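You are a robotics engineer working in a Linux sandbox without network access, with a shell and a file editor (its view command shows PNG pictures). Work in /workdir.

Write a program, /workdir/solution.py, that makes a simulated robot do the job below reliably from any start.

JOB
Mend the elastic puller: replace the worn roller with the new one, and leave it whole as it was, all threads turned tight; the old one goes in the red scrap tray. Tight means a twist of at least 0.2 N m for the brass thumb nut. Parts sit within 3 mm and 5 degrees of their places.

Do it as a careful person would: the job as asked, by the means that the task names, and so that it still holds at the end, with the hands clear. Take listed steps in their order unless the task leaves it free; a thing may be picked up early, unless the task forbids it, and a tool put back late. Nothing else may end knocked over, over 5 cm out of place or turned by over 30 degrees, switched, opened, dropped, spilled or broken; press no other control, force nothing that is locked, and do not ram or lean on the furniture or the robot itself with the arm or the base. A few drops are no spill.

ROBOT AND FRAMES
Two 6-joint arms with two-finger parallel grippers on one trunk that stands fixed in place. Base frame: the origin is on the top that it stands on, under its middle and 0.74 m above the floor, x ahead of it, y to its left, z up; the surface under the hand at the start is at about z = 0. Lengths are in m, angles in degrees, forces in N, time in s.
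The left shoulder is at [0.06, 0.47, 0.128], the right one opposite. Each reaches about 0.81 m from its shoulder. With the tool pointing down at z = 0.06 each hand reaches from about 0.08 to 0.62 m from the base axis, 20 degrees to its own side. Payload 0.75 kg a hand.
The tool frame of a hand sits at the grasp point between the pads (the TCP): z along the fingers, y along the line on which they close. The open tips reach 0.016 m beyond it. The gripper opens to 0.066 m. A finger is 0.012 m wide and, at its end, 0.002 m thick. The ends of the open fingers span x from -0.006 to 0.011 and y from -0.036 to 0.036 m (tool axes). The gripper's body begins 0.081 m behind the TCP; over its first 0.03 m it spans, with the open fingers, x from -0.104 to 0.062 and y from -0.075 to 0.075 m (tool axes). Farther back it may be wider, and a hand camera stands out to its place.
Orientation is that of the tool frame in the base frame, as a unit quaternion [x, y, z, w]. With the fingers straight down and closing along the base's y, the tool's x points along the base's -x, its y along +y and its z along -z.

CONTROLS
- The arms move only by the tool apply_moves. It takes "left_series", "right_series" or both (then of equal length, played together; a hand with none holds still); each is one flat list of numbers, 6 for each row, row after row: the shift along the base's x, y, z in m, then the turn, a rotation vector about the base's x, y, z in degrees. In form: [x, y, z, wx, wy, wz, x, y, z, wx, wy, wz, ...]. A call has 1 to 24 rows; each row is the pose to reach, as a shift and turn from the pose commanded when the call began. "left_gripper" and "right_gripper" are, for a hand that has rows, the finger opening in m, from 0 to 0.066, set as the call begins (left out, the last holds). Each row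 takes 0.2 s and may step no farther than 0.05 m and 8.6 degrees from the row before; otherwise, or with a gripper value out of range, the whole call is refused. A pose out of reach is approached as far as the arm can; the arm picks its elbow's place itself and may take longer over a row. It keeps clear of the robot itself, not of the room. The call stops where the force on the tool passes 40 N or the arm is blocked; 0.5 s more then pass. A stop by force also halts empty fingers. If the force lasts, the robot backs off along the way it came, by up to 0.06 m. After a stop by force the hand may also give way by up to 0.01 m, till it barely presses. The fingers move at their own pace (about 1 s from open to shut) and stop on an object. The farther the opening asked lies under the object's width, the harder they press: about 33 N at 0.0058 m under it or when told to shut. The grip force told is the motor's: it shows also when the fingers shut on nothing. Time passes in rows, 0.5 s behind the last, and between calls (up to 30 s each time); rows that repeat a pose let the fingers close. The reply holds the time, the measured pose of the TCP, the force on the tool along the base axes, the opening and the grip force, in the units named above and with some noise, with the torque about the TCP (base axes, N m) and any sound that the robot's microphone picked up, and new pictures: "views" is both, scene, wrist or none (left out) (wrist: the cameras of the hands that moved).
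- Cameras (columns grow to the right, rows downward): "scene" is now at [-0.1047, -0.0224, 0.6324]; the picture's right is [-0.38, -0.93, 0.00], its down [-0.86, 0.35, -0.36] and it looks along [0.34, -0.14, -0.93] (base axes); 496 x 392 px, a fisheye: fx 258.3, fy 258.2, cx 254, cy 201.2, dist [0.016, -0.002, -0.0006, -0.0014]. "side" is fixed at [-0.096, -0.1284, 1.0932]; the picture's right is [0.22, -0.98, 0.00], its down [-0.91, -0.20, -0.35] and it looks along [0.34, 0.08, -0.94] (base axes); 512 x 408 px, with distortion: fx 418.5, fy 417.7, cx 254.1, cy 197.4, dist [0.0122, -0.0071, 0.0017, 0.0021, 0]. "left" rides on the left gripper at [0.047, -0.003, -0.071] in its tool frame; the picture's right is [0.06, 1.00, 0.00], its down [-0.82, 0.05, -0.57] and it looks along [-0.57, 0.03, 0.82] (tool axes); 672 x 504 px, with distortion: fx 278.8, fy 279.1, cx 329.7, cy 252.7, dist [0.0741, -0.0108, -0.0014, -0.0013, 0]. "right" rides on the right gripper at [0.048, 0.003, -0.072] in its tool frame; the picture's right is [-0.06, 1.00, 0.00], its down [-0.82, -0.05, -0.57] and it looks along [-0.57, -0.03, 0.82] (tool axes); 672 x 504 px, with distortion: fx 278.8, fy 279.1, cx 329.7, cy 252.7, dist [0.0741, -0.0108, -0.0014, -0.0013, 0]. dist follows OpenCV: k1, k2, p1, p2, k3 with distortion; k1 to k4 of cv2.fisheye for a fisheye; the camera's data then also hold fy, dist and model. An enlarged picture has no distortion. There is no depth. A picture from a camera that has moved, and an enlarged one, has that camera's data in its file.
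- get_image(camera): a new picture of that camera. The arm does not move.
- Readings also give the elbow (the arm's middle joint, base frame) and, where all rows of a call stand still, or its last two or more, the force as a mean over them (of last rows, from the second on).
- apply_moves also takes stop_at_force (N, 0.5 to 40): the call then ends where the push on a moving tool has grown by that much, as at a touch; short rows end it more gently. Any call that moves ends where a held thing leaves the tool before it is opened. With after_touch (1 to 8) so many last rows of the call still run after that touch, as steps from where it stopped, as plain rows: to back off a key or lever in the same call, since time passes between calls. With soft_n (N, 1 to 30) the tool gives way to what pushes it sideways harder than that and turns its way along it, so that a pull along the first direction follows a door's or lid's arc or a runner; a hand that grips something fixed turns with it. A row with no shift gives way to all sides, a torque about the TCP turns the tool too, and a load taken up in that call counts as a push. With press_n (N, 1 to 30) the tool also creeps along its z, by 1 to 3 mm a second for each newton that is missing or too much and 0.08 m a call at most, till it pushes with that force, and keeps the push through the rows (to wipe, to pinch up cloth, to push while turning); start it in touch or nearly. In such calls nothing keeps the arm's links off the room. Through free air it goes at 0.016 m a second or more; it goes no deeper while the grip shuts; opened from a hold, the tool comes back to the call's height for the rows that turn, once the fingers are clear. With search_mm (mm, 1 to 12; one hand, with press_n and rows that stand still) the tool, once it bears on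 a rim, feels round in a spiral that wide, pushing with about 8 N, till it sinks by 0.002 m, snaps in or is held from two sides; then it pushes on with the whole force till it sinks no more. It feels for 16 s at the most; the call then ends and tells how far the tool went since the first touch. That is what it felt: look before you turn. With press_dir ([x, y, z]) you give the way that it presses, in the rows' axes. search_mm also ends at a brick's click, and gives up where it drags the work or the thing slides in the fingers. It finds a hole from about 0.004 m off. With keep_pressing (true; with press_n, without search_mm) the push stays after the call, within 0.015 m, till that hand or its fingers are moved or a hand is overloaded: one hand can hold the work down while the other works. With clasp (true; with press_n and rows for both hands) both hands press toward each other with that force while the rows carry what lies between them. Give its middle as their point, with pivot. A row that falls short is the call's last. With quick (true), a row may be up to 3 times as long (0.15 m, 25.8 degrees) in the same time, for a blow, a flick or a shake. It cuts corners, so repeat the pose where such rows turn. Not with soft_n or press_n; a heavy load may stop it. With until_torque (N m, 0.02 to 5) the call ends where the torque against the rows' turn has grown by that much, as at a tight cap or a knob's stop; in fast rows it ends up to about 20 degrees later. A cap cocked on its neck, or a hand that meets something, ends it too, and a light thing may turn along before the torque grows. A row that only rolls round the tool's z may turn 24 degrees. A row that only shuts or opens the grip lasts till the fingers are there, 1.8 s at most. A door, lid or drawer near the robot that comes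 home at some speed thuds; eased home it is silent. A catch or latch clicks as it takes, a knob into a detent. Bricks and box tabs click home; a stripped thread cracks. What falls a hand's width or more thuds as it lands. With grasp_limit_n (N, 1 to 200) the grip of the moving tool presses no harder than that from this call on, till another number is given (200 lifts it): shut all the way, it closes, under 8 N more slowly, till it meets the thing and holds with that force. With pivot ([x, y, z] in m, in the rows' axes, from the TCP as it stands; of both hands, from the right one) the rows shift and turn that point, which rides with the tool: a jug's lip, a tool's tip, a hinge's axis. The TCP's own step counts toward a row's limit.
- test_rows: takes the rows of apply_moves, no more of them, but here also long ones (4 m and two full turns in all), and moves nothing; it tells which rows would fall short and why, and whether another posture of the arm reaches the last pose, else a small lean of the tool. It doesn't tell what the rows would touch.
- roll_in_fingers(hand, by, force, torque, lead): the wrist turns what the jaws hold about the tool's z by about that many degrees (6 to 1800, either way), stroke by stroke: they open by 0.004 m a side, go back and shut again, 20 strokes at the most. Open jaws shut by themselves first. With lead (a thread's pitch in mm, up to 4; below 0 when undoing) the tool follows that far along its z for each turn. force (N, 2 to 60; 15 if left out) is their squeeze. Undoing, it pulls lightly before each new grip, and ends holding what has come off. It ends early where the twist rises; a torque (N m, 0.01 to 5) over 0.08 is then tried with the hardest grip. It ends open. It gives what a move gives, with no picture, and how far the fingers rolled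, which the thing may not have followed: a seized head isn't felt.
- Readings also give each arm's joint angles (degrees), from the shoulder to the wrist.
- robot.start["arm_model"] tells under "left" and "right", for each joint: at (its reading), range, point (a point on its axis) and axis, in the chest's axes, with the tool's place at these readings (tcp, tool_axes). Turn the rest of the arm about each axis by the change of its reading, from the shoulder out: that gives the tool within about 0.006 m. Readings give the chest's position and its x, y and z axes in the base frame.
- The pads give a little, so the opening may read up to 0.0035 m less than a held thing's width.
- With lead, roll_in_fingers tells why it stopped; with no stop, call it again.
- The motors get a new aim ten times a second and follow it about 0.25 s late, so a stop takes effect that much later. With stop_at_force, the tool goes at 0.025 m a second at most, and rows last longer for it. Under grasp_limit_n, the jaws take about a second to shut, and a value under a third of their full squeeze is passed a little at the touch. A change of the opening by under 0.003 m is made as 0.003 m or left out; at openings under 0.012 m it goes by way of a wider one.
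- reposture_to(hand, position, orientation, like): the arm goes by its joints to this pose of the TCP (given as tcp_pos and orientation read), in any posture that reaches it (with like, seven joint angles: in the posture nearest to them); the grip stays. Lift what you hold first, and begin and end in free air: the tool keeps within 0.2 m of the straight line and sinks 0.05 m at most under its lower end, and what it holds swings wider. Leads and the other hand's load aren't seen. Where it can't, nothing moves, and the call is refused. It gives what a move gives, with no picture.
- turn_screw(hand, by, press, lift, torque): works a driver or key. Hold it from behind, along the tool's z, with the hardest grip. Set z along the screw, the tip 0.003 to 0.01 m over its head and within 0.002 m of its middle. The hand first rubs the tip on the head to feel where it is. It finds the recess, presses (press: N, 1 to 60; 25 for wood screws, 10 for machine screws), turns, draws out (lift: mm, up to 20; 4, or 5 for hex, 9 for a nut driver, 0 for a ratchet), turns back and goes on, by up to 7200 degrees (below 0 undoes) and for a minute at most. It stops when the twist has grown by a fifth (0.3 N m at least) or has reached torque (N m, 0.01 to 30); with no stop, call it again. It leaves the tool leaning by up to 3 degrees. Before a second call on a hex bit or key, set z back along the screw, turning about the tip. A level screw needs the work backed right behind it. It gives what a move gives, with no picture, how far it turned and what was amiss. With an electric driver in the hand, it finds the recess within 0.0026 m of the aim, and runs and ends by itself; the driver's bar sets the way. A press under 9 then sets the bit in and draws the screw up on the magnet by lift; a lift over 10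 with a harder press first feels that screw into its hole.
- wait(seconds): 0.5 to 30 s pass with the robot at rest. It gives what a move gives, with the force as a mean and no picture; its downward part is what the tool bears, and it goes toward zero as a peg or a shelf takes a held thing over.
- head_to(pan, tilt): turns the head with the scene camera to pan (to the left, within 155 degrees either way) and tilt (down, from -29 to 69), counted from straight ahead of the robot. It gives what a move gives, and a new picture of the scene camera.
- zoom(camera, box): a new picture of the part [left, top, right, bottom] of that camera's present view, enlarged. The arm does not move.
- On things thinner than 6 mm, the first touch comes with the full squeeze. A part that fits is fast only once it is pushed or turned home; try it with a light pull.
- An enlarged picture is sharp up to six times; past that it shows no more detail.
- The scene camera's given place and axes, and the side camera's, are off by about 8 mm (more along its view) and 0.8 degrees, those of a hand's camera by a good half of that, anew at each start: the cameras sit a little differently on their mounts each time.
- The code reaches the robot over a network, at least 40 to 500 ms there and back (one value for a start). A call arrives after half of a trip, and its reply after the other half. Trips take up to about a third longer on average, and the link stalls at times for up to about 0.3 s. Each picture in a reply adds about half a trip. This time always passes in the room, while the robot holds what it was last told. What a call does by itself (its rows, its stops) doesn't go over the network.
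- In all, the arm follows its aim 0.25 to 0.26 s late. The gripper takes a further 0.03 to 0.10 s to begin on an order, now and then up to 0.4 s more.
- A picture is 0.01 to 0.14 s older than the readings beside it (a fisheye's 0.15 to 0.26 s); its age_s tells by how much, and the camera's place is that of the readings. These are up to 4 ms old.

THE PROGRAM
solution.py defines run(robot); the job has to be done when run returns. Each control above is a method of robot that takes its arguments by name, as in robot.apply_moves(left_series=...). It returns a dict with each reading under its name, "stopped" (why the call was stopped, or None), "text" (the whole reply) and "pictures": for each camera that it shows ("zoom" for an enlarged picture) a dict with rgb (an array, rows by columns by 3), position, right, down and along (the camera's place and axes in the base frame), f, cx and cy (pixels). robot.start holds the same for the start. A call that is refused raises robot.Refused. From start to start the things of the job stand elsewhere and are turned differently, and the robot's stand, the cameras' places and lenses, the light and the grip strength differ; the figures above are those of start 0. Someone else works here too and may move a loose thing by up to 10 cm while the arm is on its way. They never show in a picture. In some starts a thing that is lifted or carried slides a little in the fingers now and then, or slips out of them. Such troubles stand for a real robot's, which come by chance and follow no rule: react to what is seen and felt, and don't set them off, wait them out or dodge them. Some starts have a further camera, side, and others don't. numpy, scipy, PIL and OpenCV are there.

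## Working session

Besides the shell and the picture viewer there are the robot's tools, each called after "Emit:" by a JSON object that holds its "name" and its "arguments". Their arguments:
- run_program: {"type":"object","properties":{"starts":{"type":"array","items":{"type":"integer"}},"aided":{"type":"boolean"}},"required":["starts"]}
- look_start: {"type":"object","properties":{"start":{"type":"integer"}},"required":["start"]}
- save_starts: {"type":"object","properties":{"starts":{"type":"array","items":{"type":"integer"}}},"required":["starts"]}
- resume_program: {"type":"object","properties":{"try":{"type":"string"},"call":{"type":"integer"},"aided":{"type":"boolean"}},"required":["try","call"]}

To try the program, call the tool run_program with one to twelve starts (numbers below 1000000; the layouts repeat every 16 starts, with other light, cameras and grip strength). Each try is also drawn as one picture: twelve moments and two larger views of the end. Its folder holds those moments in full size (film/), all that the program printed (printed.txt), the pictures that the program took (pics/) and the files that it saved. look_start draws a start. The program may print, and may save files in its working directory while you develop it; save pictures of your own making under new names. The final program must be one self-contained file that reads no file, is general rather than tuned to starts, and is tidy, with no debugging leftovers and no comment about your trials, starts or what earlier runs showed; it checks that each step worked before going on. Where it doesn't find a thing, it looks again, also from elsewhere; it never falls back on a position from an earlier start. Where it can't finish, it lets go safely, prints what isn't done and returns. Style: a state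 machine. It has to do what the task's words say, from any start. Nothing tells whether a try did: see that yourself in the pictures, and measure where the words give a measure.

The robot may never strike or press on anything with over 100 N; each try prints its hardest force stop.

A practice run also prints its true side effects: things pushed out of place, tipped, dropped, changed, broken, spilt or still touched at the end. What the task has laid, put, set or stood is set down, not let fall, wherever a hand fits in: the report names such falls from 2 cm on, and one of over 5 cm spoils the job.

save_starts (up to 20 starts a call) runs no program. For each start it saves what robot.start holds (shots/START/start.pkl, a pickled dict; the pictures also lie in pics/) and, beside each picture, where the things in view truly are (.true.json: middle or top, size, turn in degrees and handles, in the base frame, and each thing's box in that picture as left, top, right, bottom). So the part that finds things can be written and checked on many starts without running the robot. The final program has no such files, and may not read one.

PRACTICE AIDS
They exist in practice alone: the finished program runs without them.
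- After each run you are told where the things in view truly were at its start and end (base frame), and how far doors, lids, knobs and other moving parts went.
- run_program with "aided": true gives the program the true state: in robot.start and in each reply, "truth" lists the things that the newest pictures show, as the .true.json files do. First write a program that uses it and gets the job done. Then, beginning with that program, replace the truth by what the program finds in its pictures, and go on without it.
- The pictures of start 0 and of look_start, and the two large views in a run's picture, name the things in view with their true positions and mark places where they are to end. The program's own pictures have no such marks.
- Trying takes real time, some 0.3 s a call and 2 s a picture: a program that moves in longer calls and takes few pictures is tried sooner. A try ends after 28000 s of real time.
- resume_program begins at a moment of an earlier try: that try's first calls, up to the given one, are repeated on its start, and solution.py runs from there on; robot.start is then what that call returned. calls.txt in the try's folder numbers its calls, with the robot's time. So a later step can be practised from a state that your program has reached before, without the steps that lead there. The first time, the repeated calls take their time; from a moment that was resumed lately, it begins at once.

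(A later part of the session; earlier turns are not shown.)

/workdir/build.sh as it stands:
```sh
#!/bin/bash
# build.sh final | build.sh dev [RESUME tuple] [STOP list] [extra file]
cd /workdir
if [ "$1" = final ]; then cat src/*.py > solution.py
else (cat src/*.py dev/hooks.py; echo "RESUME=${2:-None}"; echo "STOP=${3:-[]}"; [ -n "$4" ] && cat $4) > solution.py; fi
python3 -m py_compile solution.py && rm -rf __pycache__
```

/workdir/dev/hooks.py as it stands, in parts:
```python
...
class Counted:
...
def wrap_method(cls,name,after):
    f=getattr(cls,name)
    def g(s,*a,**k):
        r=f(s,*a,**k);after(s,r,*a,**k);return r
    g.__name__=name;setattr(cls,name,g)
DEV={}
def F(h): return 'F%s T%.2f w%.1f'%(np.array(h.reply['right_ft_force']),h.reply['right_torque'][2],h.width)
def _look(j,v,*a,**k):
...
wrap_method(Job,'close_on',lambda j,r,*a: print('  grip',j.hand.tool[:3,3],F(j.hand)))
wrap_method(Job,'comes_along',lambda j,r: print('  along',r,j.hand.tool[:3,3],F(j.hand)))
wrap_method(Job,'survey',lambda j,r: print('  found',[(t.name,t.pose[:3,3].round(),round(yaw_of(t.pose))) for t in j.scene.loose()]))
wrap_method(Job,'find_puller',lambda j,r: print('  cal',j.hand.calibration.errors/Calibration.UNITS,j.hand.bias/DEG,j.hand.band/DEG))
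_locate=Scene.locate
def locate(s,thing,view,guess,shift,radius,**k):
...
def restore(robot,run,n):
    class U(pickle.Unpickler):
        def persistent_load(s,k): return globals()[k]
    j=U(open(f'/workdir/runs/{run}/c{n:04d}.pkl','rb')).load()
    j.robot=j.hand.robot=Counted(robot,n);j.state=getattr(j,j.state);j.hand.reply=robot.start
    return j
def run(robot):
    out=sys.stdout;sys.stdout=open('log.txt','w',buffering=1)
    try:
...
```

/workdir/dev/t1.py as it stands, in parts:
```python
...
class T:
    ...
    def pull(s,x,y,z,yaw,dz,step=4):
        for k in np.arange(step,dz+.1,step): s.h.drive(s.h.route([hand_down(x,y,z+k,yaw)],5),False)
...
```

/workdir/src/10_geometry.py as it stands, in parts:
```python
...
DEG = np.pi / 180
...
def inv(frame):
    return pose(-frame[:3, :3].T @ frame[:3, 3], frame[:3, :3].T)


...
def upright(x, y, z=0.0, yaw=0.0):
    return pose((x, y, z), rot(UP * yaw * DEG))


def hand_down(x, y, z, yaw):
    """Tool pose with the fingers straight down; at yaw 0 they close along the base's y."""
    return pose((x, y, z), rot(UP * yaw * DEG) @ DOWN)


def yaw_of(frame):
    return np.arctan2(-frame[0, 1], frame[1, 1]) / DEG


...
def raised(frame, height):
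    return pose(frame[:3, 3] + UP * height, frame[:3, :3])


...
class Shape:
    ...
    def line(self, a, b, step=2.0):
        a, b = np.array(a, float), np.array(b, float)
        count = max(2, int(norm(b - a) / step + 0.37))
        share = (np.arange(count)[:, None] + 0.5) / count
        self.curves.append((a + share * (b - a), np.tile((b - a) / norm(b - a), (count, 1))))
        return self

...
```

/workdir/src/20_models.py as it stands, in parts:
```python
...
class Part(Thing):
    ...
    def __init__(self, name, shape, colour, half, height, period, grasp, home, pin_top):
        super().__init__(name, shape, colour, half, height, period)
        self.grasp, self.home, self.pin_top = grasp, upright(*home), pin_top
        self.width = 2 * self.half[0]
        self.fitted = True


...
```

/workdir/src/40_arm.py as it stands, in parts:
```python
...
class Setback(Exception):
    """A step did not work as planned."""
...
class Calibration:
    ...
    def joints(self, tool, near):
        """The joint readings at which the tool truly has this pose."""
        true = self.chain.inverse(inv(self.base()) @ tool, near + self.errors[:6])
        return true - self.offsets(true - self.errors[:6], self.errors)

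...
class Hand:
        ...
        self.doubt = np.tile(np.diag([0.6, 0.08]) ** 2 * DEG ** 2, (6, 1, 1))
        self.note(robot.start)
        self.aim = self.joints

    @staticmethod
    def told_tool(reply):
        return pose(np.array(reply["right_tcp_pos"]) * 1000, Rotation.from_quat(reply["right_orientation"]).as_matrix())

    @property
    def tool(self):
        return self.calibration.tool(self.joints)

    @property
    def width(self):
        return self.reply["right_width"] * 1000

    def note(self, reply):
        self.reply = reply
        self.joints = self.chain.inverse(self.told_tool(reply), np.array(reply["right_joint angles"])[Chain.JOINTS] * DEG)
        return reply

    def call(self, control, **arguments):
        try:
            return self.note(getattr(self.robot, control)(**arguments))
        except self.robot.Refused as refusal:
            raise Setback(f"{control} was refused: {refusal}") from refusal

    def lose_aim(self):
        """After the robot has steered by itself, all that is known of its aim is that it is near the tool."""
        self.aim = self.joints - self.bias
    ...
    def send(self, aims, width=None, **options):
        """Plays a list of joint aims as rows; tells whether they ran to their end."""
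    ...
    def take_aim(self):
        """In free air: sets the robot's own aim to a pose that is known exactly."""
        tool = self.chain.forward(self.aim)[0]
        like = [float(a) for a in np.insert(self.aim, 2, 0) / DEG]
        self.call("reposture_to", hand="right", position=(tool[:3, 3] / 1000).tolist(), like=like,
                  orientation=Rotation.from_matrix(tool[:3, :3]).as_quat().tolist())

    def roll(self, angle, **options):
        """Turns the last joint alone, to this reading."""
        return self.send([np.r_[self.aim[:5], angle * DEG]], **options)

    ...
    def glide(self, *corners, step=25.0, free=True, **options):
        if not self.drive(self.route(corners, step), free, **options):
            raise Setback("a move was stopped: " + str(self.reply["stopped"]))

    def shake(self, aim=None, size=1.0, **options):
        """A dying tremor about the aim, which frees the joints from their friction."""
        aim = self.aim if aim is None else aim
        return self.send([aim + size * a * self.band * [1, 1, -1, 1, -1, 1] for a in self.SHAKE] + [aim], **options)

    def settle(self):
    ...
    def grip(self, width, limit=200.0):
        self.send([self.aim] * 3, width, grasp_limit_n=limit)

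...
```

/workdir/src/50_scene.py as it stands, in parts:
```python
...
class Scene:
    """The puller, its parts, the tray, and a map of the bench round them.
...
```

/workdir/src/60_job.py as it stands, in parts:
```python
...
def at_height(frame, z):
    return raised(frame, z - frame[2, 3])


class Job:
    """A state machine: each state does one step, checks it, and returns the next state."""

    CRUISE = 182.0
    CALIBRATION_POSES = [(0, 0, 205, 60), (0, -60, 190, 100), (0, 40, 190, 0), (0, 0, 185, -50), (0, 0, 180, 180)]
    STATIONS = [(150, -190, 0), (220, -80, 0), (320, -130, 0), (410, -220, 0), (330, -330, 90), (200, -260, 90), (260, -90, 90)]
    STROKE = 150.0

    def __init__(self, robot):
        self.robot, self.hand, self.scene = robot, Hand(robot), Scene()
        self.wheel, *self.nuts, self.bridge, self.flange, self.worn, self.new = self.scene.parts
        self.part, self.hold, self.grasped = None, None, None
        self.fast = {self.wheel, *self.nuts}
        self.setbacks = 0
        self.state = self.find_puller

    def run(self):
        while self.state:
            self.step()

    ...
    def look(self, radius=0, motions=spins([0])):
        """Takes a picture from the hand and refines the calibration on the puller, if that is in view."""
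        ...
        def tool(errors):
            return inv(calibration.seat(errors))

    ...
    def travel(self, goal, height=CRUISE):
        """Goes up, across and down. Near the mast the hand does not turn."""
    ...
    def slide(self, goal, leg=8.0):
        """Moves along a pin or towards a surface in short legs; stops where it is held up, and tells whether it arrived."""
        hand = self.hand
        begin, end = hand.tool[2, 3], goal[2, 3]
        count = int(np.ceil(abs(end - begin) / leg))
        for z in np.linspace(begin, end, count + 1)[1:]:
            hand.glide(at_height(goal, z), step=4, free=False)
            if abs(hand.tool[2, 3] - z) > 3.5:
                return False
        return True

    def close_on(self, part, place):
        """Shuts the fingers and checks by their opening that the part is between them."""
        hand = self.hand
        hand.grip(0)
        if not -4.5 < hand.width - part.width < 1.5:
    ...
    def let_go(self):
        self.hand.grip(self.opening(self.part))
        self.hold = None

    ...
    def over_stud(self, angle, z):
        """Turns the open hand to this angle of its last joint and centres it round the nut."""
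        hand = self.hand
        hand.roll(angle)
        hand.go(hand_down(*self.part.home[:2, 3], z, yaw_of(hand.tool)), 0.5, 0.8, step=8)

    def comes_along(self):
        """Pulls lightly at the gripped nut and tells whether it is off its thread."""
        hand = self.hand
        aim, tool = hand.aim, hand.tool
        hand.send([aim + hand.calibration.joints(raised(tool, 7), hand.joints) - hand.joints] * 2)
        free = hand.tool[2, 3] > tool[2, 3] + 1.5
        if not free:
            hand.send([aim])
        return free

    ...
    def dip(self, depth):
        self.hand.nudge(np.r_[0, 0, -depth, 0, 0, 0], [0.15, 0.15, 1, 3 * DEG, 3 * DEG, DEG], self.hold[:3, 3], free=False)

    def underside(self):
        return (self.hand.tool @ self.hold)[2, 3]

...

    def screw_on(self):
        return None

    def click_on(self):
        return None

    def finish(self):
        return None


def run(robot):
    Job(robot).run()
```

```bash
cd /workdir; cat > dev/x1.py <<'EOF'
def screw_on(j):
    h,part=j.hand,j.part
    def P(tag): print(tag,j.robot.n,'j6 %.1f aim %.1f'%(h.joints[5]/DEG,h.aim[5]/DEG),'under',(h.tool@j.hold)[:3,3] if j.hold is not None else h.tool[:3,3],F(h),'ff',h.reply['right_finger_force'])
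    P('start')
    j.dip(j.underside()-part.pin_top+2.5);P('dip')
    for a in (-100,-50,0,50,100,150):
        h.roll(a);P('roll')
    print('along',j.comes_along());P('pull')
    z=h.tool[2,3]
    for k in range(10):
        j.let_go()
        j.over_stud(-150,z-0.5);P('over')
        h.grip(0,8);P('gripped')
        j.look()
        for a in (-50,50,150):
            r=h.roll(a,until_torque=0.12);P('roll %s'%r)
            if not r: break
        z=h.tool[2,3]
        if not r: break
    print(h.reply['text'])
    return None
Job.screw_on=screw_on
EOF
./build.sh dev "('016_start0',454)" "[]" dev/x1.py
```

```text
(no output)
```

Emit:
{"name": "resume_program", "arguments": {"try": "016_start0", "call": 454}}

```text
start 0: the program ran to its end; ended at 1065 s after 130 calls; force stops 0; side effects: ep nut1 is still touched; picture: runs/017_start0/film.png
truly, at the start (base frame, m): new roller middle [0.282, 0.016, 0.013], turned 30.0 degrees; side flange middle [0.295, -0.11, 0.098], turned -90.0 degrees; bearing bridge middle [0.295, -0.11, 0.111], turned -90.0 degrees; brass thumb nut middle [0.295, -0.056, 0.125], turned -90.0 degrees; brass thumb nut middle [0.295, -0.164, 0.125], turned -90.0 degrees; hand wheel middle [0.295, -0.11, 0.128], turned -90.0 degrees; worn roller middle [0.295, -0.11, 0.079], turned -90.0 degrees; red scrap tray top [0.156, -0.19, 0.004], turned 148.0 degrees; cartridge heater middle [0.308, 0.425, 0.03], turned -90.0 degrees; cartridge heater middle [0.272, 0.425, 0.03], turned -90.0 degrees; cartridge heater middle [0.236, 0.425, 0.03], turned -90.0 degrees; cup die leaflet middle [0.554, 0.285, 0.133], turned -90.0 degrees; elastic puller leaflet middle [0.519, -0.174, 0.133], turned -96.0 degrees; scrap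 tray middle [0.156, -0.19, 0.015], turned 148.0 degrees; ceramic spacer middle [0.285, 0.16, 0.014], turned -90.0 degrees; ceramic spacer middle [0.23, 0.16, 0.014], turned -90.0 degrees
truly, at the end (base frame, m): new roller middle [0.295, -0.11, 0.079], turned 0.0 degrees; side flange middle [0.295, -0.11, 0.098], turned -90.0 degrees; bearing bridge middle [0.295, -0.11, 0.111], turned -90.0 degrees; brass thumb nut middle [0.14, -0.066, 0.009], turned -42.0 degrees; brass thumb nut middle [0.295, -0.164, 0.125], turned 144.0 degrees; hand wheel middle [0.188, -0.091, 0.009], turned 15.0 degrees; worn roller middle [0.156, -0.188, 0.017], turned -92.0 degrees; red scrap tray top [0.156, -0.19, 0.004], turned 148.0 degrees; scrap tray middle [0.156, -0.19, 0.015], turned 148.0 degrees; elastic puller leaflet middle [0.519, -0.174, 0.133], turned -96.0 degrees; cartridge heater middle [0.308, 0.425, 0.03], turned -90.0 degrees; cartridge heater middle [0.272, 0.425, 0.03], turned -90.0 degrees; steel thumb nut middle [0.285, 0.1, 0.012], turned -90.0 degrees; steel thumb nut middle [0.23, 0.1, 0.012], turned -90.0 degrees; cartridge heater middle [0.236, 0.425, 0.03], turned -90.0 degrees; cup die leaflet middle [0.554, 0.285, 0.133], turned -90.0 degrees
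```

```bash
cd /workdir; cat runs/017_start0/log.txt | cut -c1-220; cat runs/017_start0/printed.txt
```

```text
== 454 screw_on right thumb nut t=822 real 0
start 454 j6 -150.1 aim -150.1 under [  0.29 -54.06 126.92] F[2.3 2.4 0.4] T0.09 w24.8 ff 33.4
  dip 5.3 [ -0.42 -54.29 123.25] F[ 0.3 -0.1  1.5] T0.04 w24.8
dip 455 j6 -149.9 aim -150.0 under [ -0.42 -54.29 123.25] F[ 0.3 -0.1  1.5] T0.04 w24.8 ff 32.4
roll 456 j6 -100.7 aim -100.0 under [ -0.44 -54.   123.14] F[ 0.2 -0.4  3.5] T0.12 w24.8 ff 33.0
roll 457 j6 -50.7 aim -50.0 under [ -0.5  -54.1  122.92] F[-1.1 -3.1  1.4] T0.12 w24.8 ff 33.0
roll 458 j6 -0.7 aim 0.0 under [ -0.77 -54.35 123.11] F[-1.3 -2.  -0.1] T0.08 w24.8 ff 33.1
roll 459 j6 49.2 aim 50.0 under [ -0.46 -54.04 123.02] F[ 0.1  0.5 -0.4] T0.13 w24.8 ff 33.2
roll 460 j6 99.1 aim 100.0 under [ -0.54 -54.1  122.83] F[ 0.3  0.6 -0.3] T0.14 w24.4 ff 33.1
roll 461 j6 149.2 aim 150.0 under [ -0.49 -53.82 122.84] F[2.3 3.7 1.4] T0.12 w24.4 ff 33.0
  along False [ -0.24 -52.68 146.99] F[2.4 5.6 2.3] T0.10 w24.0
along False
pull 463 j6 149.2 aim 150.0 under [ -0.56 -53.92 122.84] F[2.4 5.6 2.3] T0.10 w24.0 ff 33.0
over 468 j6 -149.2 aim -149.2 under [  0.26 -54.27 147.07] F[-0.5  0.7  0.3] T-0.03 w37.2 ff 0.0
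gripped 469 j6 -149.2 aim -149.2 under [  0.16 -53.87 147.17] F[-2.  -1.3  0.9] T0.02 w24.4 ff 6.3
  look 470 0.63 n359 res [-0.19 -0.17  0.11] at [  0.55 -53.35 147.46] yaw -158
roll True 471 j6 -50.6 aim -50.0 under [ -0.31 -54.73 146.91] F[-0.2  1.   0.1] T0.13 w24.4 ff 6.7
roll True 472 j6 49.4 aim 50.0 under [ -1.21 -54.33 146.61] F[ 0.3  0.  -0.2] T0.09 w24.4 ff 6.7
roll True 473 j6 149.2 aim 150.0 under [ -0.51 -53.43 146.5 ] F[-0.1  0.   1.2] T0.13 w24.4 ff 6.7
over 482 j6 -149.8 aim -149.6 under [  0.19 -54.23 145.9 ] F[ 0.1 -0.3 -0.2] T-0.03 w37.2 ff 0.1
gripped 483 j6 -149.8 aim -149.6 under [  0.19 -53.83 146.  ] F[2.1 3.2 1. ] T-0.01 w25.2 ff 8.4
  look 484 0.64 n364 res [-0.13 -0.12  0.19] at [  0.36 -53.39 146.02] yaw -158
roll True 485 j6 -50.5 aim -50.0 under [ -0.14 -54.46 145.76] F[-0.1 -0.3  0.6] T0.14 w25.2 ff 8.3
roll True 486 j6 49.2 aim 50.0 under [ -0.75 -54.06 145.05] F[ 1.6  1.3 -0.3] T0.12 w25.2 ff 8.3
roll True 487 j6 149.1 aim 150.0 under [ -0.25 -53.66 145.05] F[ 1.5  1.7 -0.1] T0.16 w25.2 ff 7.8
over 491 j6 -150.1 aim -149.9 under [  0.15 -53.66 145.24] F[ 1.1  2.  -0.2] T-0.05 w37.2 ff 0.1
gripped 492 j6 -150.0 aim -149.9 under [  0.55 -53.36 145.15] F[1.2 1.  0.1] T-0.04 w25.2 ff 8.5
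  look 493 0.62 n354 res [-0.06  0.05  0.22] at [  1.09 -53.24 145.4 ] yaw -157
roll True 494 j6 -50.8 aim -50.0 under [ -0.05 -55.34 145.03] F[ 0.   1.1 -0.2] T0.14 w25.2 ff 8.6
roll True 495 j6 49.5 aim 50.0 under [ -1.95 -53.94 144.62] F[ 0.8 -0.2  0.3] T0.11 w25.2 ff 8.6
roll True 496 j6 149.1 aim 150.0 under [ -0.65 -52.73 144.31] F[1.4 0.9 0.2] T0.15 w25.2 ff 8.7
over 504 j6 -149.3 aim -149.2 under [  0.04 -53.73 143.72] F[ 1.7  2.9 -0.3] T-0.05 w37.2 ff 0.1
gripped 505 j6 -149.3 aim -149.2 under [ -0.25 -53.73 143.82] F[2.4 2.1 1.3] T0.05 w24.8 ff 6.4
  look 506 0.62 n343 res [-0.1  -0.12  0.12] at [  0.11 -53.28 143.93] yaw -158
roll True 507 j6 -50.5 aim -50.0 under [ -0.38 -54.26 143.65] F[3.8 3.4 0.4] T0.12 w24.8 ff 6.6
roll True 508 j6 49.2 aim 50.0 under [ -0.78 -54.06 143.35] F[ 0.2  0.4 -1.2] T0.11 w24.8 ff 7.3
roll True 509 j6 149.4 aim 150.0 under [ -0.58 -53.66 143.15] F[ 0.2  0.8 -1. ] T0.12 w24.8 ff 6.4
over 514 j6 -149.6 aim -149.4 under [ -0.08 -54.16 142.55] F[ 0.3  1.6 -0.2] T-0.02 w37.6 ff 0.1
gripped 515 j6 -149.6 aim -149.4 under [  0.72 -53.56 142.75] F[-0.8 -1.1 -0.3] T0.07 w24.8 ff 7.5
  look 516 0.62 n340 res [ 0.   -0.15  0.1 ] at [  0.91 -53.09 142.92] yaw -158
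roll True 517 j6 -50.4 aim -50.0 under [  0.03 -56.01 142.38] F[3.8 3.7 4. ] T0.15 w24.4 ff 6.0
roll True 518 j6 49.4 aim 50.0 under [ -2.46 -54.21 141.98] F[-2.2 -1.6 -0.1] T0.14 w24.4 ff 5.4
roll True 519 j6 149.2 aim 150.0 under [ -0.67 -52.5  141.86] F[1.2 0.8 0.3] T0.11 w24.4 ff 6.2
over 523 j6 -149.8 aim -149.7 under [ -0.48 -53.9  140.87] F[ 0.3 -0.9 -0.7] T0.09 w37.6 ff 0.0
gripped 524 j6 -149.8 aim -149.7 under [ -0.28 -53.91 140.86] F[2.5 3.1 0.5] T-0.04 w25.2 ff 8.1
  look 525 0.63 n338 res [-0.03 -0.    0.06] at [  0.08 -53.59 141.11] yaw -158
roll True 526 j6 -50.5 aim -50.0 under [ -0.48 -54.4  140.58] F[ 2.6  3.7 -0.8] T0.15 w25.2 ff 8.5
roll True 527 j6 49.1 aim 50.0 under [ -0.88 -54.1  140.38] F[1.4 2.6 0. ] T0.15 w25.2 ff 7.9
roll True 528 j6 149.2 aim 150.0 under [ -0.58 -54.1  140.78] F[-0.3 -2.   0.1] T0.13 w24.4 ff 5.4
over 535 j6 -149.5 aim -149.2 under [  0.12 -54.2  140.48] F[ 2.4  3.4 -0.1] T-0.01 w37.6 ff 0.0
gripped 536 j6 -149.4 aim -149.2 under [ -0.58 -54.1  140.48] F[1.5 2.4 1.3] T0.11 w25.2 ff 8.2
  look 537 0.63 n340 res [-0.07 -0.03  0.06] at [ -0.31 -53.76 140.71] yaw -158
roll True 538 j6 -51.0 aim -50.0 under [ -0.49 -54.01 140.3 ] F[ 1.3  1.8 -0.3] T0.26 w25.6 ff 8.6
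roll True 539 j6 49.5 aim 50.0 under [ -0.29 -54.11 140.4 ] F[-0.6  0.3 -0.5] T0.20 w24.8 ff 5.6
roll True 540 j6 149.3 aim 150.0 under [ -1.91 -40.28 142.61] F[ 6.1 13.5 -7.3] T0.34 w20.4 ff 3.7
  go False 13 [0.6  0.3  0.18]
over 556 j6 -151.3 aim -151.0 under [  0.6  -53.7  142.29] F[ 1.8  3.  -0.7] T0.04 w37.2 ff 0.0
gripped 557 j6 -151.2 aim -151.0 under [  0.61 -53.6  142.39] F[ 2.1  3.6 -1. ] T0.00 w25.6 ff 8.3
  look 558 0.61 n339 res [ 0.13 -0.1   0.12] at [  0.72 -53.11 142.44] yaw -156
roll True 559 j6 -51.3 aim -50.0 under [  0.27 -54.95 146.27] F[-2.9 -4.1 -1.9] T0.20 w25.2 ff 7.0
roll True 560 j6 46.1 aim 50.0 under [  2.87 -54.18 143.74] F[4.8 2.9 1.4] T0.21 w24.8 ff 5.8
roll True 561 j6 147.1 aim 150.0 under [  0.27 -49.73 141.6 ] F[ 6.2  8.2 -0.1] T0.16 w24.4 ff 5.8
over 565 j6 -149.6 aim -149.1 under [ -0.34 -54.23 141.83] F[-0.8 -0.5 -1. ] T-0.06 w37.2 ff 0.0
gripped 566 j6 -149.7 aim -149.1 under [ -0.34 -54.03 141.93] F[-0.1 -0.4  0.3] T-0.06 w25.6 ff 8.6
  look 567 0.63 n342 res [-0.15 -0.03  0.14] at [  0.04 -53.56 142.03] yaw -158
roll True 568 j6 -51.3 aim -50.0 under [ -0.27 -52.95 145.11] F[-3.1 -5.2 -2.2] T0.27 w25.2 ff 7.2
roll True 569 j6 45.9 aim 50.0 under [  2.83 -53.99 142.78] F[5.5 5.8 3.1] T0.23 w24.8 ff 5.3
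roll True 570 j6 147.2 aim 150.0 under [ -0.06 -51.64 140.67] F[ 6.1  6.7 -0.1] T0.15 w24.8 ff 5.5
over 579 j6 -149.9 aim -149.8 under [  0.4  -53.83 140.55] F[ 0.7  0.4 -0.4] T-0.03 w38.0 ff 0.0
gripped 580 j6 -150.0 aim -149.8 under [  0.6  -53.53 140.55] F[2.3 4.3 0.3] T-0.02 w25.6 ff 8.1
  look 581 0.63 n339 res [-0.   -0.02 -0.01] at [  0.88 -53.2  140.77] yaw -157
roll True 582 j6 -51.2 aim -50.0 under [  1.72 -61.18 142.13] F[ -7.1 -12.   -0.8] T0.17 w22.8 ff 4.7
roll True 583 j6 45.9 aim 50.0 under [  1.73 -54.11 141.28] F[4.9 4.5 2.5] T0.14 w24.8 ff 6.6
roll True 584 j6 147.5 aim 150.0 under [  0.43 -50.16 138.75] F[5.7 7.1 0. ] T0.16 w24.4 ff 6.3
clock: 1064.6
left_tcp_pos: [0.3968, 0.4697, 0.28]
left_orientation: [0.001, 1.0, 0.001, -0.009]
left_ft_force: [-0.2, -0.1, -0.1]
left_torque: [0.0, 0.0, -0.03]
left_width: 0.066
left_finger_force: 0.0
left_joint angles: [0.1, -2.9, 0.0, 83.5, -0.1, 100.5, 0.0]
left_elbow: [0.1039, 0.47, 0.4311]
right_tcp_pos: [0.2953, -0.1598, 0.1385]
right_orientation: [0.749, 0.662, 0.009, -0.027]
right_ft_force: [5.7, 7.1, 0.0]
right_torque: [-0.01, 0.13, 0.16]
right_width: 0.0244
right_finger_force: 6.3
right_joint angles: [51.4, 6.9, 0.0, 98.8, 3.1, 72.8, 147.5]
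right_elbow: [0.1188, -0.396, 0.4191]
right joints allow a turn about the tool's z of: [20.0, -320.0]
chest position: [-0.0, 0.0, 0.128]
chest axes: [[1.0, 0.0, 0.0], [0.0, 1.0, 0.0], [0.0, 0.0, 1.0]]
head pan, tilt: [-22.1, 68.8]
== END 584 setbacks 0
```

```bash
cd /workdir; cat > dev/x2.py <<'EOF'
def patch(j):
    h=j.hand;h.note(j.robot.start);h.aim=h.joints-h.bias
def screw_on(j):
    h,part=j.hand,j.part
    def P(tag): print(tag,j.robot.n,'j6 %.1f aim %.1f'%(h.joints[5]/DEG,h.aim[5]/DEG),h.tool[:3,3],F(h),'ff',h.reply['right_finger_force'])
    j.let_go();h.take_aim()
    j.over_stud(-150,140);P('over')
    h.grip(0);P('gripped')
    for a in range(-146,150,4):
        h.roll(a);P('roll')
        if h.reply['right_torque'][2]>1.6: break
    return None
Job.screw_on=screw_on
EOF
./build.sh dev "('016_start0',454)" "[]" dev/x2.py
```

```text
(no output)
```

Emit:
{"name": "resume_program", "arguments": {"try": "017_start0", "call": 528}}

```text
start 0: the program ran to its end; ended at 1035 s after 82 calls; force stops 0; side effects: ep nut1 is still touched; picture: runs/018_start0/film.png
truly, at the start (base frame, m): new roller middle [0.282, 0.016, 0.013], turned 30.0 degrees; side flange middle [0.295, -0.11, 0.098], turned -90.0 degrees; bearing bridge middle [0.295, -0.11, 0.111], turned -90.0 degrees; brass thumb nut middle [0.295, -0.056, 0.125], turned -90.0 degrees; brass thumb nut middle [0.295, -0.164, 0.125], turned -90.0 degrees; hand wheel middle [0.295, -0.11, 0.128], turned -90.0 degrees; worn roller middle [0.295, -0.11, 0.079], turned -90.0 degrees; red scrap tray top [0.156, -0.19, 0.004], turned 148.0 degrees; cartridge heater middle [0.308, 0.425, 0.03], turned -90.0 degrees; cartridge heater middle [0.272, 0.425, 0.03],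 turned -90.0 degrees; cartridge heater middle [0.236, 0.425, 0.03], turned -90.0 degrees; cup die leaflet middle [0.554, 0.285, 0.133], turned -90.0 degrees; elastic puller leaflet middle [0.519, -0.174, 0.133], turned -96.0 degrees; scrap tray middle [0.156, -0.19, 0.015], turned 148.0 degrees; ceramic spacer middle [0.285, 0.16, 0.014], turned -90.0 degrees; ceramic spacer middle [0.23, 0.16, 0.014], turned -90.0 degrees
truly, at the end (base frame, m): new roller middle [0.295, -0.11, 0.079], turned 0.0 degrees; side flange middle [0.295, -0.11, 0.098], turned -90.0 degrees; bearing bridge middle [0.295, -0.11, 0.111], turned -90.0 degrees; brass thumb nut middle [0.14, -0.066, 0.009], turned -42.0 degrees; brass thumb nut middle [0.295, -0.164, 0.125], turned 139.0 degrees; hand wheel middle [0.188, -0.091, 0.009], turned 15.0 degrees; worn roller middle [0.156, -0.188, 0.017], turned -92.0 degrees; red scrap tray top [0.156, -0.19, 0.004], turned 148.0 degrees; scrap tray middle [0.156, -0.19, 0.015], turned 148.0 degrees; elastic puller leaflet middle [0.519, -0.174, 0.133], turned -96.0 degrees; cartridge heater middle [0.308, 0.425, 0.03], turned -90.0 degrees; cartridge heater middle [0.272, 0.425, 0.03], turned -90.0 degrees; steel thumb nut middle [0.285, 0.1, 0.012], turned -90.0 degrees; steel thumb nut middle [0.23, 0.1, 0.012], turned -90.0 degrees; cartridge heater middle [0.236, 0.425, 0.03], turned -90.0 degrees; cup die leaflet middle [0.554, 0.285, 0.133], turned -90.0 degrees
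```

```bash
cd /workdir; cat runs/018_start0/log.txt | cut -c1-160
```

```text
== 454 screw_on right thumb nut t=959 real 0
over 461 j6 -149.4 aim -149.4 [  0.34 -53.96 139.26] F[-0.8 -2.1 -0.9] T0.02 w37.6 ff 0.1
gripped 462 j6 -149.3 aim -149.4 [ -0.46 -54.07 139.46] F[-0.9  1.1 -0.7] T-0.05 w24.8 ff 33.0
roll 463 j6 -146.5 aim -146.0 [ -0.46 -54.07 139.46] F[ 0.  -0.2 -0.1] T0.11 w24.8 ff 33.0
roll 464 j6 -142.3 aim -142.0 [ -0.46 -54.07 139.46] F[-2.9 -3.5  0. ] T0.11 w24.8 ff 33.3
roll 465 j6 -138.3 aim -138.0 [ -0.46 -54.07 139.46] F[-3.2 -2.6 -0.3] T0.12 w24.8 ff 32.5
roll 466 j6 -134.4 aim -134.0 [ -0.46 -54.07 139.46] F[-0.8 -0.5  0.3] T0.09 w24.8 ff 32.7
roll 467 j6 -130.5 aim -130.0 [ -0.46 -54.07 139.46] F[ 0.2 -0.3 -0.4] T0.13 w24.8 ff 33.6
roll 468 j6 -126.5 aim -126.0 [ -0.46 -53.97 139.46] F[-0.7 -0.1  0.2] T0.13 w24.8 ff 32.8
roll 469 j6 -122.6 aim -122.0 [ -0.46 -53.97 139.36] F[-0.1 -0.2  0.3] T0.15 w24.8 ff 33.5
roll 470 j6 -118.5 aim -118.0 [ -0.46 -53.97 139.36] F[-0.2 -0.9 -0.1] T0.12 w24.8 ff 32.8
roll 471 j6 -114.5 aim -114.0 [ -0.46 -53.97 139.36] F[-0.9 -0.1 -0.3] T0.14 w24.8 ff 33.1
roll 472 j6 -110.6 aim -110.0 [ -0.46 -53.97 139.36] F[-0.4 -0.2 -0.3] T0.09 w24.8 ff 32.8
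roll 473 j6 -106.2 aim -106.0 [ -0.46 -53.97 139.36] F[ 1.3  0.8 -0.3] T0.09 w24.8 ff 33.7
roll 474 j6 -102.2 aim -102.0 [ -0.46 -53.97 139.36] F[0.6 0.6 0.8] T0.13 w24.8 ff 32.8
roll 475 j6 -98.2 aim -98.0 [ -0.46 -53.97 139.36] F[ 0.5  0.4 -0.3] T0.10 w24.8 ff 33.1
roll 476 j6 -94.5 aim -94.0 [ -0.46 -53.97 139.36] F[-0.5 -0.2  1. ] T0.13 w24.8 ff 32.8
roll 477 j6 -90.5 aim -90.0 [ -0.46 -53.97 139.26] F[ 0.1 -0.4  0. ] T0.13 w24.8 ff 33.4
roll 478 j6 -86.4 aim -86.0 [ -0.46 -53.97 139.26] F[-0.2 -0.7  0. ] T0.09 w24.8 ff 33.0
roll 479 j6 -82.3 aim -82.0 [ -0.46 -53.97 139.26] F[-1.3 -0.5 -0.7] T0.09 w24.8 ff 32.8
roll 480 j6 -78.3 aim -78.0 [ -0.46 -53.97 139.26] F[ 0.1 -0.2  0.8] T0.12 w24.8 ff 33.0
roll 481 j6 -74.5 aim -74.0 [ -0.36 -53.97 139.26] F[-0.2 -0.2 -0.4] T0.22 w24.8 ff 32.8
roll 482 j6 -70.2 aim -70.0 [ -0.16 -54.37 139.27] F[ 0.1 -0.1  0.1] T0.11 w24.4 ff 32.8
roll 483 j6 -66.4 aim -66.0 [  0.04 -54.97 139.27] F[-1.7 -2.9  0.9] T0.23 w24.0 ff 32.9
roll 484 j6 -62.9 aim -62.0 [ -0.16 -54.57 139.27] F[ 1.2  0.8 -0.5] T0.34 w24.0 ff 33.0
roll 485 j6 -58.6 aim -58.0 [ -0.16 -54.67 139.27] F[-1.4 -2.7 -0.3] T0.40 w24.0 ff 32.9
roll 486 j6 -55.2 aim -54.0 [ -0.16 -54.57 139.37] F[-1.6 -3.3 -0.2] T0.51 w24.0 ff 33.1
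roll 487 j6 -51.5 aim -50.0 [ -0.16 -54.57 139.37] F[-1.  -4.3 -0.9] T0.58 w24.0 ff 33.3
roll 488 j6 -47.3 aim -46.0 [ -0.16 -54.77 139.37] F[-1.9 -4.9  0.6] T0.54 w24.0 ff 33.1
roll 489 j6 -43.6 aim -42.0 [ -0.15 -55.67 139.48] F[ 1.3 -0.8  0.7] T0.60 w24.4 ff 32.7
roll 490 j6 -39.4 aim -38.0 [ -0.25 -56.37 139.48] F[-2.  -3.6  0.1] T0.57 w24.4 ff 32.8
roll 491 j6 -34.5 aim -34.0 [ -0.45 -57.37 139.39] F[-2.3 -6.1 -0.1] T0.30 w24.0 ff 33.0
roll 492 j6 -30.4 aim -30.0 [ -0.94 -58.37 139.4 ] F[-0.2 -4.2  3.7] T0.37 w24.0 ff 32.6
roll 493 j6 -26.7 aim -26.0 [ -1.64 -58.67 139.41] F[-3.6 -6.7  1.7] T0.35 w23.2 ff 33.4
roll 494 j6 -23.0 aim -22.0 [ -2.04 -59.18 139.41] F[-2.2 -4.7  4.9] T0.51 w23.2 ff 33.6
roll 495 j6 -18.9 aim -18.0 [ -2.34 -59.68 139.32] F[-2.  -6.2  5.8] T0.60 w23.2 ff 32.9
roll 496 j6 -14.8 aim -14.0 [ -2.84 -60.28 139.42] F[-5.  -7.7  3.9] T0.46 w22.8 ff 32.9
roll 497 j6 -10.9 aim -10.0 [ -3.63 -60.98 139.23] F[-4.8 -7.9  5.7] T0.50 w22.4 ff 33.2
roll 498 j6 -6.5 aim -6.0 [ -4.64 -61.38 139.23] F[-7.  -9.8  6.6] T0.18 w21.6 ff 32.5
roll 499 j6 -2.5 aim -2.0 [ -5.53 -61.48 139.43] F[ -7.8 -10.    7.1] T0.28 w20.8 ff 33.3
roll 500 j6 1.3 aim 2.0 [ -6.53 -61.68 139.34] F[ -9.7 -12.5   7.6] T0.40 w20.4 ff 32.3
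roll 501 j6 4.8 aim 6.0 [ -7.33 -61.99 139.33] F[-7.1 -8.4  6.8] T0.40 w20.0 ff 33.3
roll 502 j6 8.9 aim 10.0 [ -8.03 -61.78 139.24] F[ -8.8 -10.5   7.2] T0.47 w20.0 ff 33.5
roll 503 j6 14.1 aim 14.0 [ -9.52 -61.18 139.04] F[-10.  -10.9   7.9] T0.01 w19.2 ff 33.3
roll 504 j6 17.7 aim 18.0 [-10.43 -60.78 139.14] F[-10.7 -12.4   7.7] T0.10 w18.0 ff 33.0
roll 505 j6 21.7 aim 22.0 [-11.43 -60.58 139.24] F[-11.7 -13.1   7.2] T0.10 w16.8 ff 33.0
roll 506 j6 25.8 aim 26.0 [-12.53 -60.08 138.94] F[-12.9 -13.4   4.6] T0.14 w16.0 ff 33.1
roll 507 j6 29.6 aim 30.0 [-13.22 -59.68 139.04] F[-11.5 -11.9   6.9] T0.16 w15.2 ff 32.8
  !call 508 apply_moves ['stopped in row 1 (right hand): the held thing left the tool; the commanded pose is now the measured one'] stopped in row 1 (right hand
roll 508 j6 34.1 aim 34.2 [-18.01 -60.09 137.96] F[-0.5 -0.4 -0.8] T0.02 w0.0 ff 22.9
roll 509 j6 37.7 aim 38.0 [-17.91 -60.18 137.95] F[-1.4 -3.  -0.1] T0.06 w0.0 ff 23.1
roll 510 j6 41.2 aim 42.0 [-17.91 -60.29 137.95] F[ 0.4  1.1 -0.6] T0.14 w0.0 ff 22.9
roll 511 j6 45.4 aim 46.0 [-18.41 -59.99 137.96] F[0.4 0.8 0.7] T0.13 w0.0 ff 22.6
roll 512 j6 49.4 aim 50.0 [-18.91 -59.59 138.06] F[-0.1  0.5 -0.6] T0.14 w0.0 ff 22.7
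roll 513 j6 53.2 aim 54.0 [-19.21 -59.39 138.06] F[-0.6  0.6 -1.1] T0.14 w0.0 ff 23.1
roll 514 j6 57.2 aim 58.0 [-19.62 -59.49 137.95] F[-1.9  0.7  0.3] T0.12 w0.0 ff 23.0
roll 515 j6 61.4 aim 62.0 [-19.92 -59.39 138.05] F[1.  3.3 0.7] T0.15 w0.0 ff 23.0
roll 516 j6 65.2 aim 66.0 [-20.12 -58.99 137.95] F[-2.7 -1.2  0.1] T0.15 w0.0 ff 23.4
roll 517 j6 69.2 aim 70.0 [-20.22 -58.89 137.95] F[-0.6  0.3  1.3] T0.13 w0.0 ff 23.0
roll 518 j6 73.1 aim 74.0 [-20.42 -58.79 138.05] F[-2.  -0.6 -1. ] T0.15 w0.0 ff 23.2
roll 519 j6 77.5 aim 78.0 [-20.52 -58.59 138.05] F[-1.3  0.5  0.1] T0.10 w0.0 ff 22.4
roll 520 j6 80.9 aim 82.0 [-20.52 -58.49 138.05] F[-2.   0.  -0.2] T0.12 w0.0 ff 22.3
roll 521 j6 85.2 aim 86.0 [-20.52 -58.59 138.05] F[-2.1 -0.2 -0.2] T0.11 w0.0 ff 22.5
roll 522 j6 89.2 aim 90.0 [-20.42 -58.59 138.14] F[-2.4  0.6 -0.3] T0.10 w0.0 ff 22.9
roll 523 j6 93.4 aim 94.0 [-20.52 -58.29 138.34] F[-1.4  1.3  1.8] T0.10 w0.0 ff 22.9
roll 524 j6 97.1 aim 98.0 [-20.52 -57.89 138.24] F[0.9 2.6 1.9] T0.15 w0.0 ff 22.7
roll 525 j6 101.2 aim 102.0 [-20.42 -57.49 138.03] F[0.7 3.3 0.5] T0.08 w0.0 ff 22.8
roll 526 j6 105.0 aim 106.0 [-20.12 -57.79 138.04] F[0.9 1.9 0.3] T0.12 w0.0 ff 22.8
roll 527 j6 109.2 aim 110.0 [-19.92 -58.09 138.04] F[1.2 2.6 1.3] T0.09 w0.0 ff 22.9
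roll 528 j6 113.1 aim 114.0 [-19.42 -58.49 138.04] F[0.3 3.2 1.2] T0.11 w0.0 ff 22.3
roll 529 j6 117.1 aim 118.0 [-19.22 -58.59 138.04] F[1.8 3.4 1. ] T0.07 w0.0 ff 22.9
roll 530 j6 121.2 aim 122.0 [-19.12 -58.69 138.04] F[1.6 3.2 0.7] T0.06 w0.0 ff 22.7
roll 531 j6 125.3 aim 126.0 [-18.72 -58.39 137.94] F[2.7 4.1 2.3] T0.08 w0.0 ff 22.6
roll 532 j6 129.2 aim 130.0 [-18.52 -58.49 137.84] F[2.7 3.  1. ] T0.07 w0.0 ff 22.5
roll 533 j6 133.4 aim 134.0 [-18.52 -58.28 137.73] F[3.3 4.1 3.1] T0.13 w0.0 ff 22.6
roll 534 j6 137.3 aim 138.0 [-18.92 -58.09 137.73] F[2.4 4.  0.7] T0.12 w0.0 ff 22.9
roll 535 j6 141.2 aim 142.0 [-19.13 -57.89 137.73] F[2.8 4.  1.5] T0.13 w0.0 ff 22.7
roll 536 j6 145.3 aim 146.0 [-19.53 -57.59 137.73] F[1.8 3.9 0.8] T0.14 w0.0 ff 22.9
== END 536 setbacks 0
```

```bash
cd /workdir
python3 - <<'EOF'
import re
p='/workdir/src/60_job.py';s=open(p).read()
a=s.index("    def screw_on(self):");b=s.index("def run(robot):")
s=s[:a]+'''    def screw_on(self):
        """Sets the held nut on its stud and turns it until its thread has caught."""
        hand, part = self.hand, self.part
        self.dip(self.underside() - part.pin_top + 3)
        hand.roll(self.STROKE, until_torque=0.25)
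        if self.comes_along():
            raise Setback(f"the thread of the {part.name} did not catch")
        self.let_go()
        part.fitted, part.lift = True, 6.3
        return self.tighten

    def turn_home(self, drags):
        """Turns the gripped nut in short steps until it is tight or the stroke is used up; gives the highest twist."""
        hand, twist, past = self.hand, 0.0, 0
        while hand.aim[5] < self.STROKE * DEG and twist < self.TWIST and past < 10:
            hand.roll(hand.aim[5] / DEG + (3 if past else 10))
            reading = hand.twist - np.median(drags)
            if reading > 0.08 or twist > 0.15:
                twist, past = max(twist, reading), past + 1
            else:
                past = 0
                drags.append(hand.twist)
        return twist

    def tighten(self):
        hand, part, drags = self.hand, self.part, []
        for _ in range(13):
            self.over_stud(-self.STROKE, part.home[2, 3] + part.lift + part.grasp[1])
            self.close_on(part, raised(part.home, part.lift))
            twist = 0.0
            if part.lift > 1.5:
                hand.roll(self.STROKE, until_torque=0.25)
                drags.append(hand.twist)
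            else:
                twist = self.turn_home(drags)
            part.lift = max(0.0, part.lift - 1.04)
            self.let_go()
            if twist > 0.28:
                self.fast.add(part)
                hand.glide(at_height(hand.tool, 168), step=8)
                return self.choose
        raise Setback(f"the {part.name} does not get tight")

    def click_on(self):
        """Pushes the held wheel down its shaft until it clicks, and tries it with a light pull."""
        hand, part = self.hand, self.part
        seated = part.home @ upright(0, 0, 0, yaw_of(hand.tool @ self.hold)) @ inv(self.hold)
        for depth in range(0, 34, 3):
            hand.glide(raised(seated, -depth), step=5, free=False)
            if hand.heard("click") or hand.push > 33:
                break
        hand.glide(hand.tool, free=False)
        if self.comes_along(5):
            raise Setback(f"the {part.name} did not click on")
        self.let_go()
        part.fitted = True
        self.fast.add(part)
        hand.glide(at_height(hand.tool, 170), step=8)
        return self.choose

    def finish(self):
        self.travel(hand_down(-30, -60, 260, 0), 260)
        self.look()
        return None


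'''+s[b:]
s=s.replace('''    STROKE = 150.0
''','''    STROKE = 150.0
    TWIST = 0.35
''')
s=s.replace('''    def comes_along(self):
        """Pulls lightly at the gripped nut and tells whether it is off its thread."""''','''    def comes_along(self, pull=7.0):
        """Pulls lightly at the gripped part and tells whether it is free."""''').replace("raised(tool, 7), hand.joints","raised(tool, pull), hand.joints")
s=s.replace('''            hand.glide(at_height(goal, z), step=4, free=False)
            if abs(hand.tool[2, 3] - z) > 3.5:
                return False
        return True
''','''            hand.glide(at_height(goal, z), step=4, free=False)
            for wiggle in (1.0, 2.5, 5.0, None):
                if abs(hand.tool[2, 3] - z) < 3.5:
                    break
                if wiggle is None:
                    return False
                hand.shake(wiggle=wiggle * DEG)
        return True
''')
open(p,'w').write(s)
p='/workdir/src/40_arm.py';s=open(p).read()
s=s.replace('''    def note(self, reply):
''','''    @property
    def twist(self):
        """The torque that resists a clockwise turn, with the wrist's friction in it."""
        return self.reply["right_torque"][2]

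    @property
    def push(self):
        return self.reply["right_ft_force"][2]

    def heard(self, sound):
        return any(line.startswith("heard") and sound in line for line in self.reply["text"].splitlines())

    def note(self, reply):
''')
s=s.replace('''    def shake(self, aim=None, size=1.0, **options):
        """A dying tremor about the aim, which frees the joints from their friction."""
        aim = self.aim if aim is None else aim
        return self.send([aim + size * a * self.band * [1, 1, -1, 1, -1, 1] for a in self.SHAKE] + [aim], **options)
''','''    def shake(self, wiggle=0.0):
        """A dying tremor about the aim, which frees the joints from their friction; the wrist may wiggle with it."""
        aim, tremor = self.aim, self.band * [1, 1, -1, 1, -1, 1]
        rolls = wiggle * np.sin(np.arange(1, len(self.SHAKE) + 1) * 2 * np.pi / len(self.SHAKE))
        return self.send([aim + size * tremor + np.eye(6)[5] * roll for size, roll in zip(self.SHAKE, rolls)] + [aim])
''')
open(p,'w').write(s)
p='/workdir/src/20_models.py';s=open(p).read()
s=s.replace("        self.fitted = True\n","        self.fitted, self.lift = True, 0.0\n")
open(p,'w').write(s)
p='/workdir/dev/hooks.py';s=open(p).read()
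s=s.replace("def F(h): return 'F%s T%.2f w%.1f'%(np.array(h.reply['right_ft_force']),h.reply['right_torque'][2],h.width)","def F(h): return 'F%s T%.2f w%.1f g%.0f'%(np.array(h.reply['right_ft_force']),h.reply['right_torque'][2],h.width,h.reply['right_finger_force'])")
s=s.replace("lambda j,r: print('  along'","lambda j,r,*a: print('  along'")
s=s.replace("_locate=Scene.locate","""wrap_method(Job,'turn_home',lambda j,r,d: print('  turn_home %.2f drag %.2f j6 %.0f'%(r,np.median(d),j.hand.joints[5]/DEG),j.hand.tool[:3,3],F(j.hand)))
wrap_method(Hand,'shake',lambda h,r,wiggle=0: print('  shake %.1f'%(wiggle/DEG),h.tool[:3,3],F(h)))
wrap_method(Hand,'glide',lambda h,r,*a,**k: abs(h.push)>7 and print('  push',h.tool[:3,3],F(h)))
_locate=Scene.locate""")
s=s.replace("""    j.robot=j.hand.robot=Counted(robot,n);j.state=getattr(j,j.state);j.hand.reply=robot.start
""","""    j.robot=j.hand.robot=Counted(robot,n);j.state=getattr(j,j.state);j.hand.reply=robot.start
    fresh=Job.__new__(Job)
    for p in j.scene.parts: p.__dict__.setdefault('lift',0.0)
""")
open(p,'w').write(s)
EOF
./build.sh dev "('016_start0',454)"
```

```text
(no output)
```

Emit:
{"name": "resume_program", "arguments": {"try": "016_start0", "call": 454}}

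```text
start 0: the program ran to its end; ended at 1250 s after 270 calls; force stops 0; side effects: none; picture: runs/019_start0/film.png
truly, at the start (base frame, m): new roller middle [0.282, 0.016, 0.013], turned 30.0 degrees; side flange middle [0.295, -0.11, 0.098], turned -90.0 degrees; bearing bridge middle [0.295, -0.11, 0.111], turned -90.0 degrees; brass thumb nut middle [0.295, -0.056, 0.125], turned -90.0 degrees; brass thumb nut middle [0.295, -0.164, 0.125], turned -90.0 degrees; hand wheel middle [0.295, -0.11, 0.128], turned -90.0 degrees; worn roller middle [0.295, -0.11, 0.079], turned -90.0 degrees; red scrap tray top [0.156, -0.19, 0.004], turned 148.0 degrees; cartridge heater middle [0.308, 0.425, 0.03], turned -90.0 degrees; cartridge heater middle [0.272, 0.425, 0.03], turned -90.0 degrees; cartridge heater middle [0.236, 0.425, 0.03], turned -90.0 degrees; cup die leaflet middle [0.554, 0.285, 0.133], turned -90.0 degrees; elastic puller leaflet middle [0.519, -0.174, 0.133], turned -96.0 degrees; scrap tray middle [0.156, -0.19, 0.015], turned 148.0 degrees; ceramic spacer middle [0.285, 0.16, 0.014], turned -90.0 degrees; ceramic spacer middle [0.23, 0.16, 0.014], turned -90.0 degrees
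truly, at the end (base frame, m): new roller middle [0.295, -0.11, 0.079], turned 0.0 degrees; side flange middle [0.295, -0.11, 0.098], turned -90.0 degrees; bearing bridge middle [0.295, -0.11, 0.111], turned -90.0 degrees; brass thumb nut middle [0.295, -0.056, 0.125], turned 96.0 degrees; brass thumb nut middle [0.295, -0.164, 0.125], turned 141.0 degrees; hand wheel middle [0.295, -0.11, 0.128], turned -90.0 degrees; worn roller middle [0.156, -0.188, 0.017], turned -92.0 degrees; red scrap tray top [0.156, -0.19, 0.004], turned 148.0 degrees; cartridge heater middle [0.308, 0.425, 0.03], turned -90.0 degrees; scrap tray middle [0.156, -0.19, 0.015], turned 148.0 degrees; cartridge heater middle [0.272, 0.425, 0.03], turned -90.0 degrees; cartridge heater middle [0.236, 0.425, 0.03], turned -90.0 degrees; elastic puller leaflet middle [0.519, -0.174, 0.133], turned -96.0 degrees; cup die leaflet middle [0.554, 0.285, 0.133], turned -90.0 degrees; steel thumb nut middle [0.285, 0.1, 0.012], turned -90.0 degrees; steel thumb nut middle [0.23, 0.1, 0.012], turned -90.0 degrees
```

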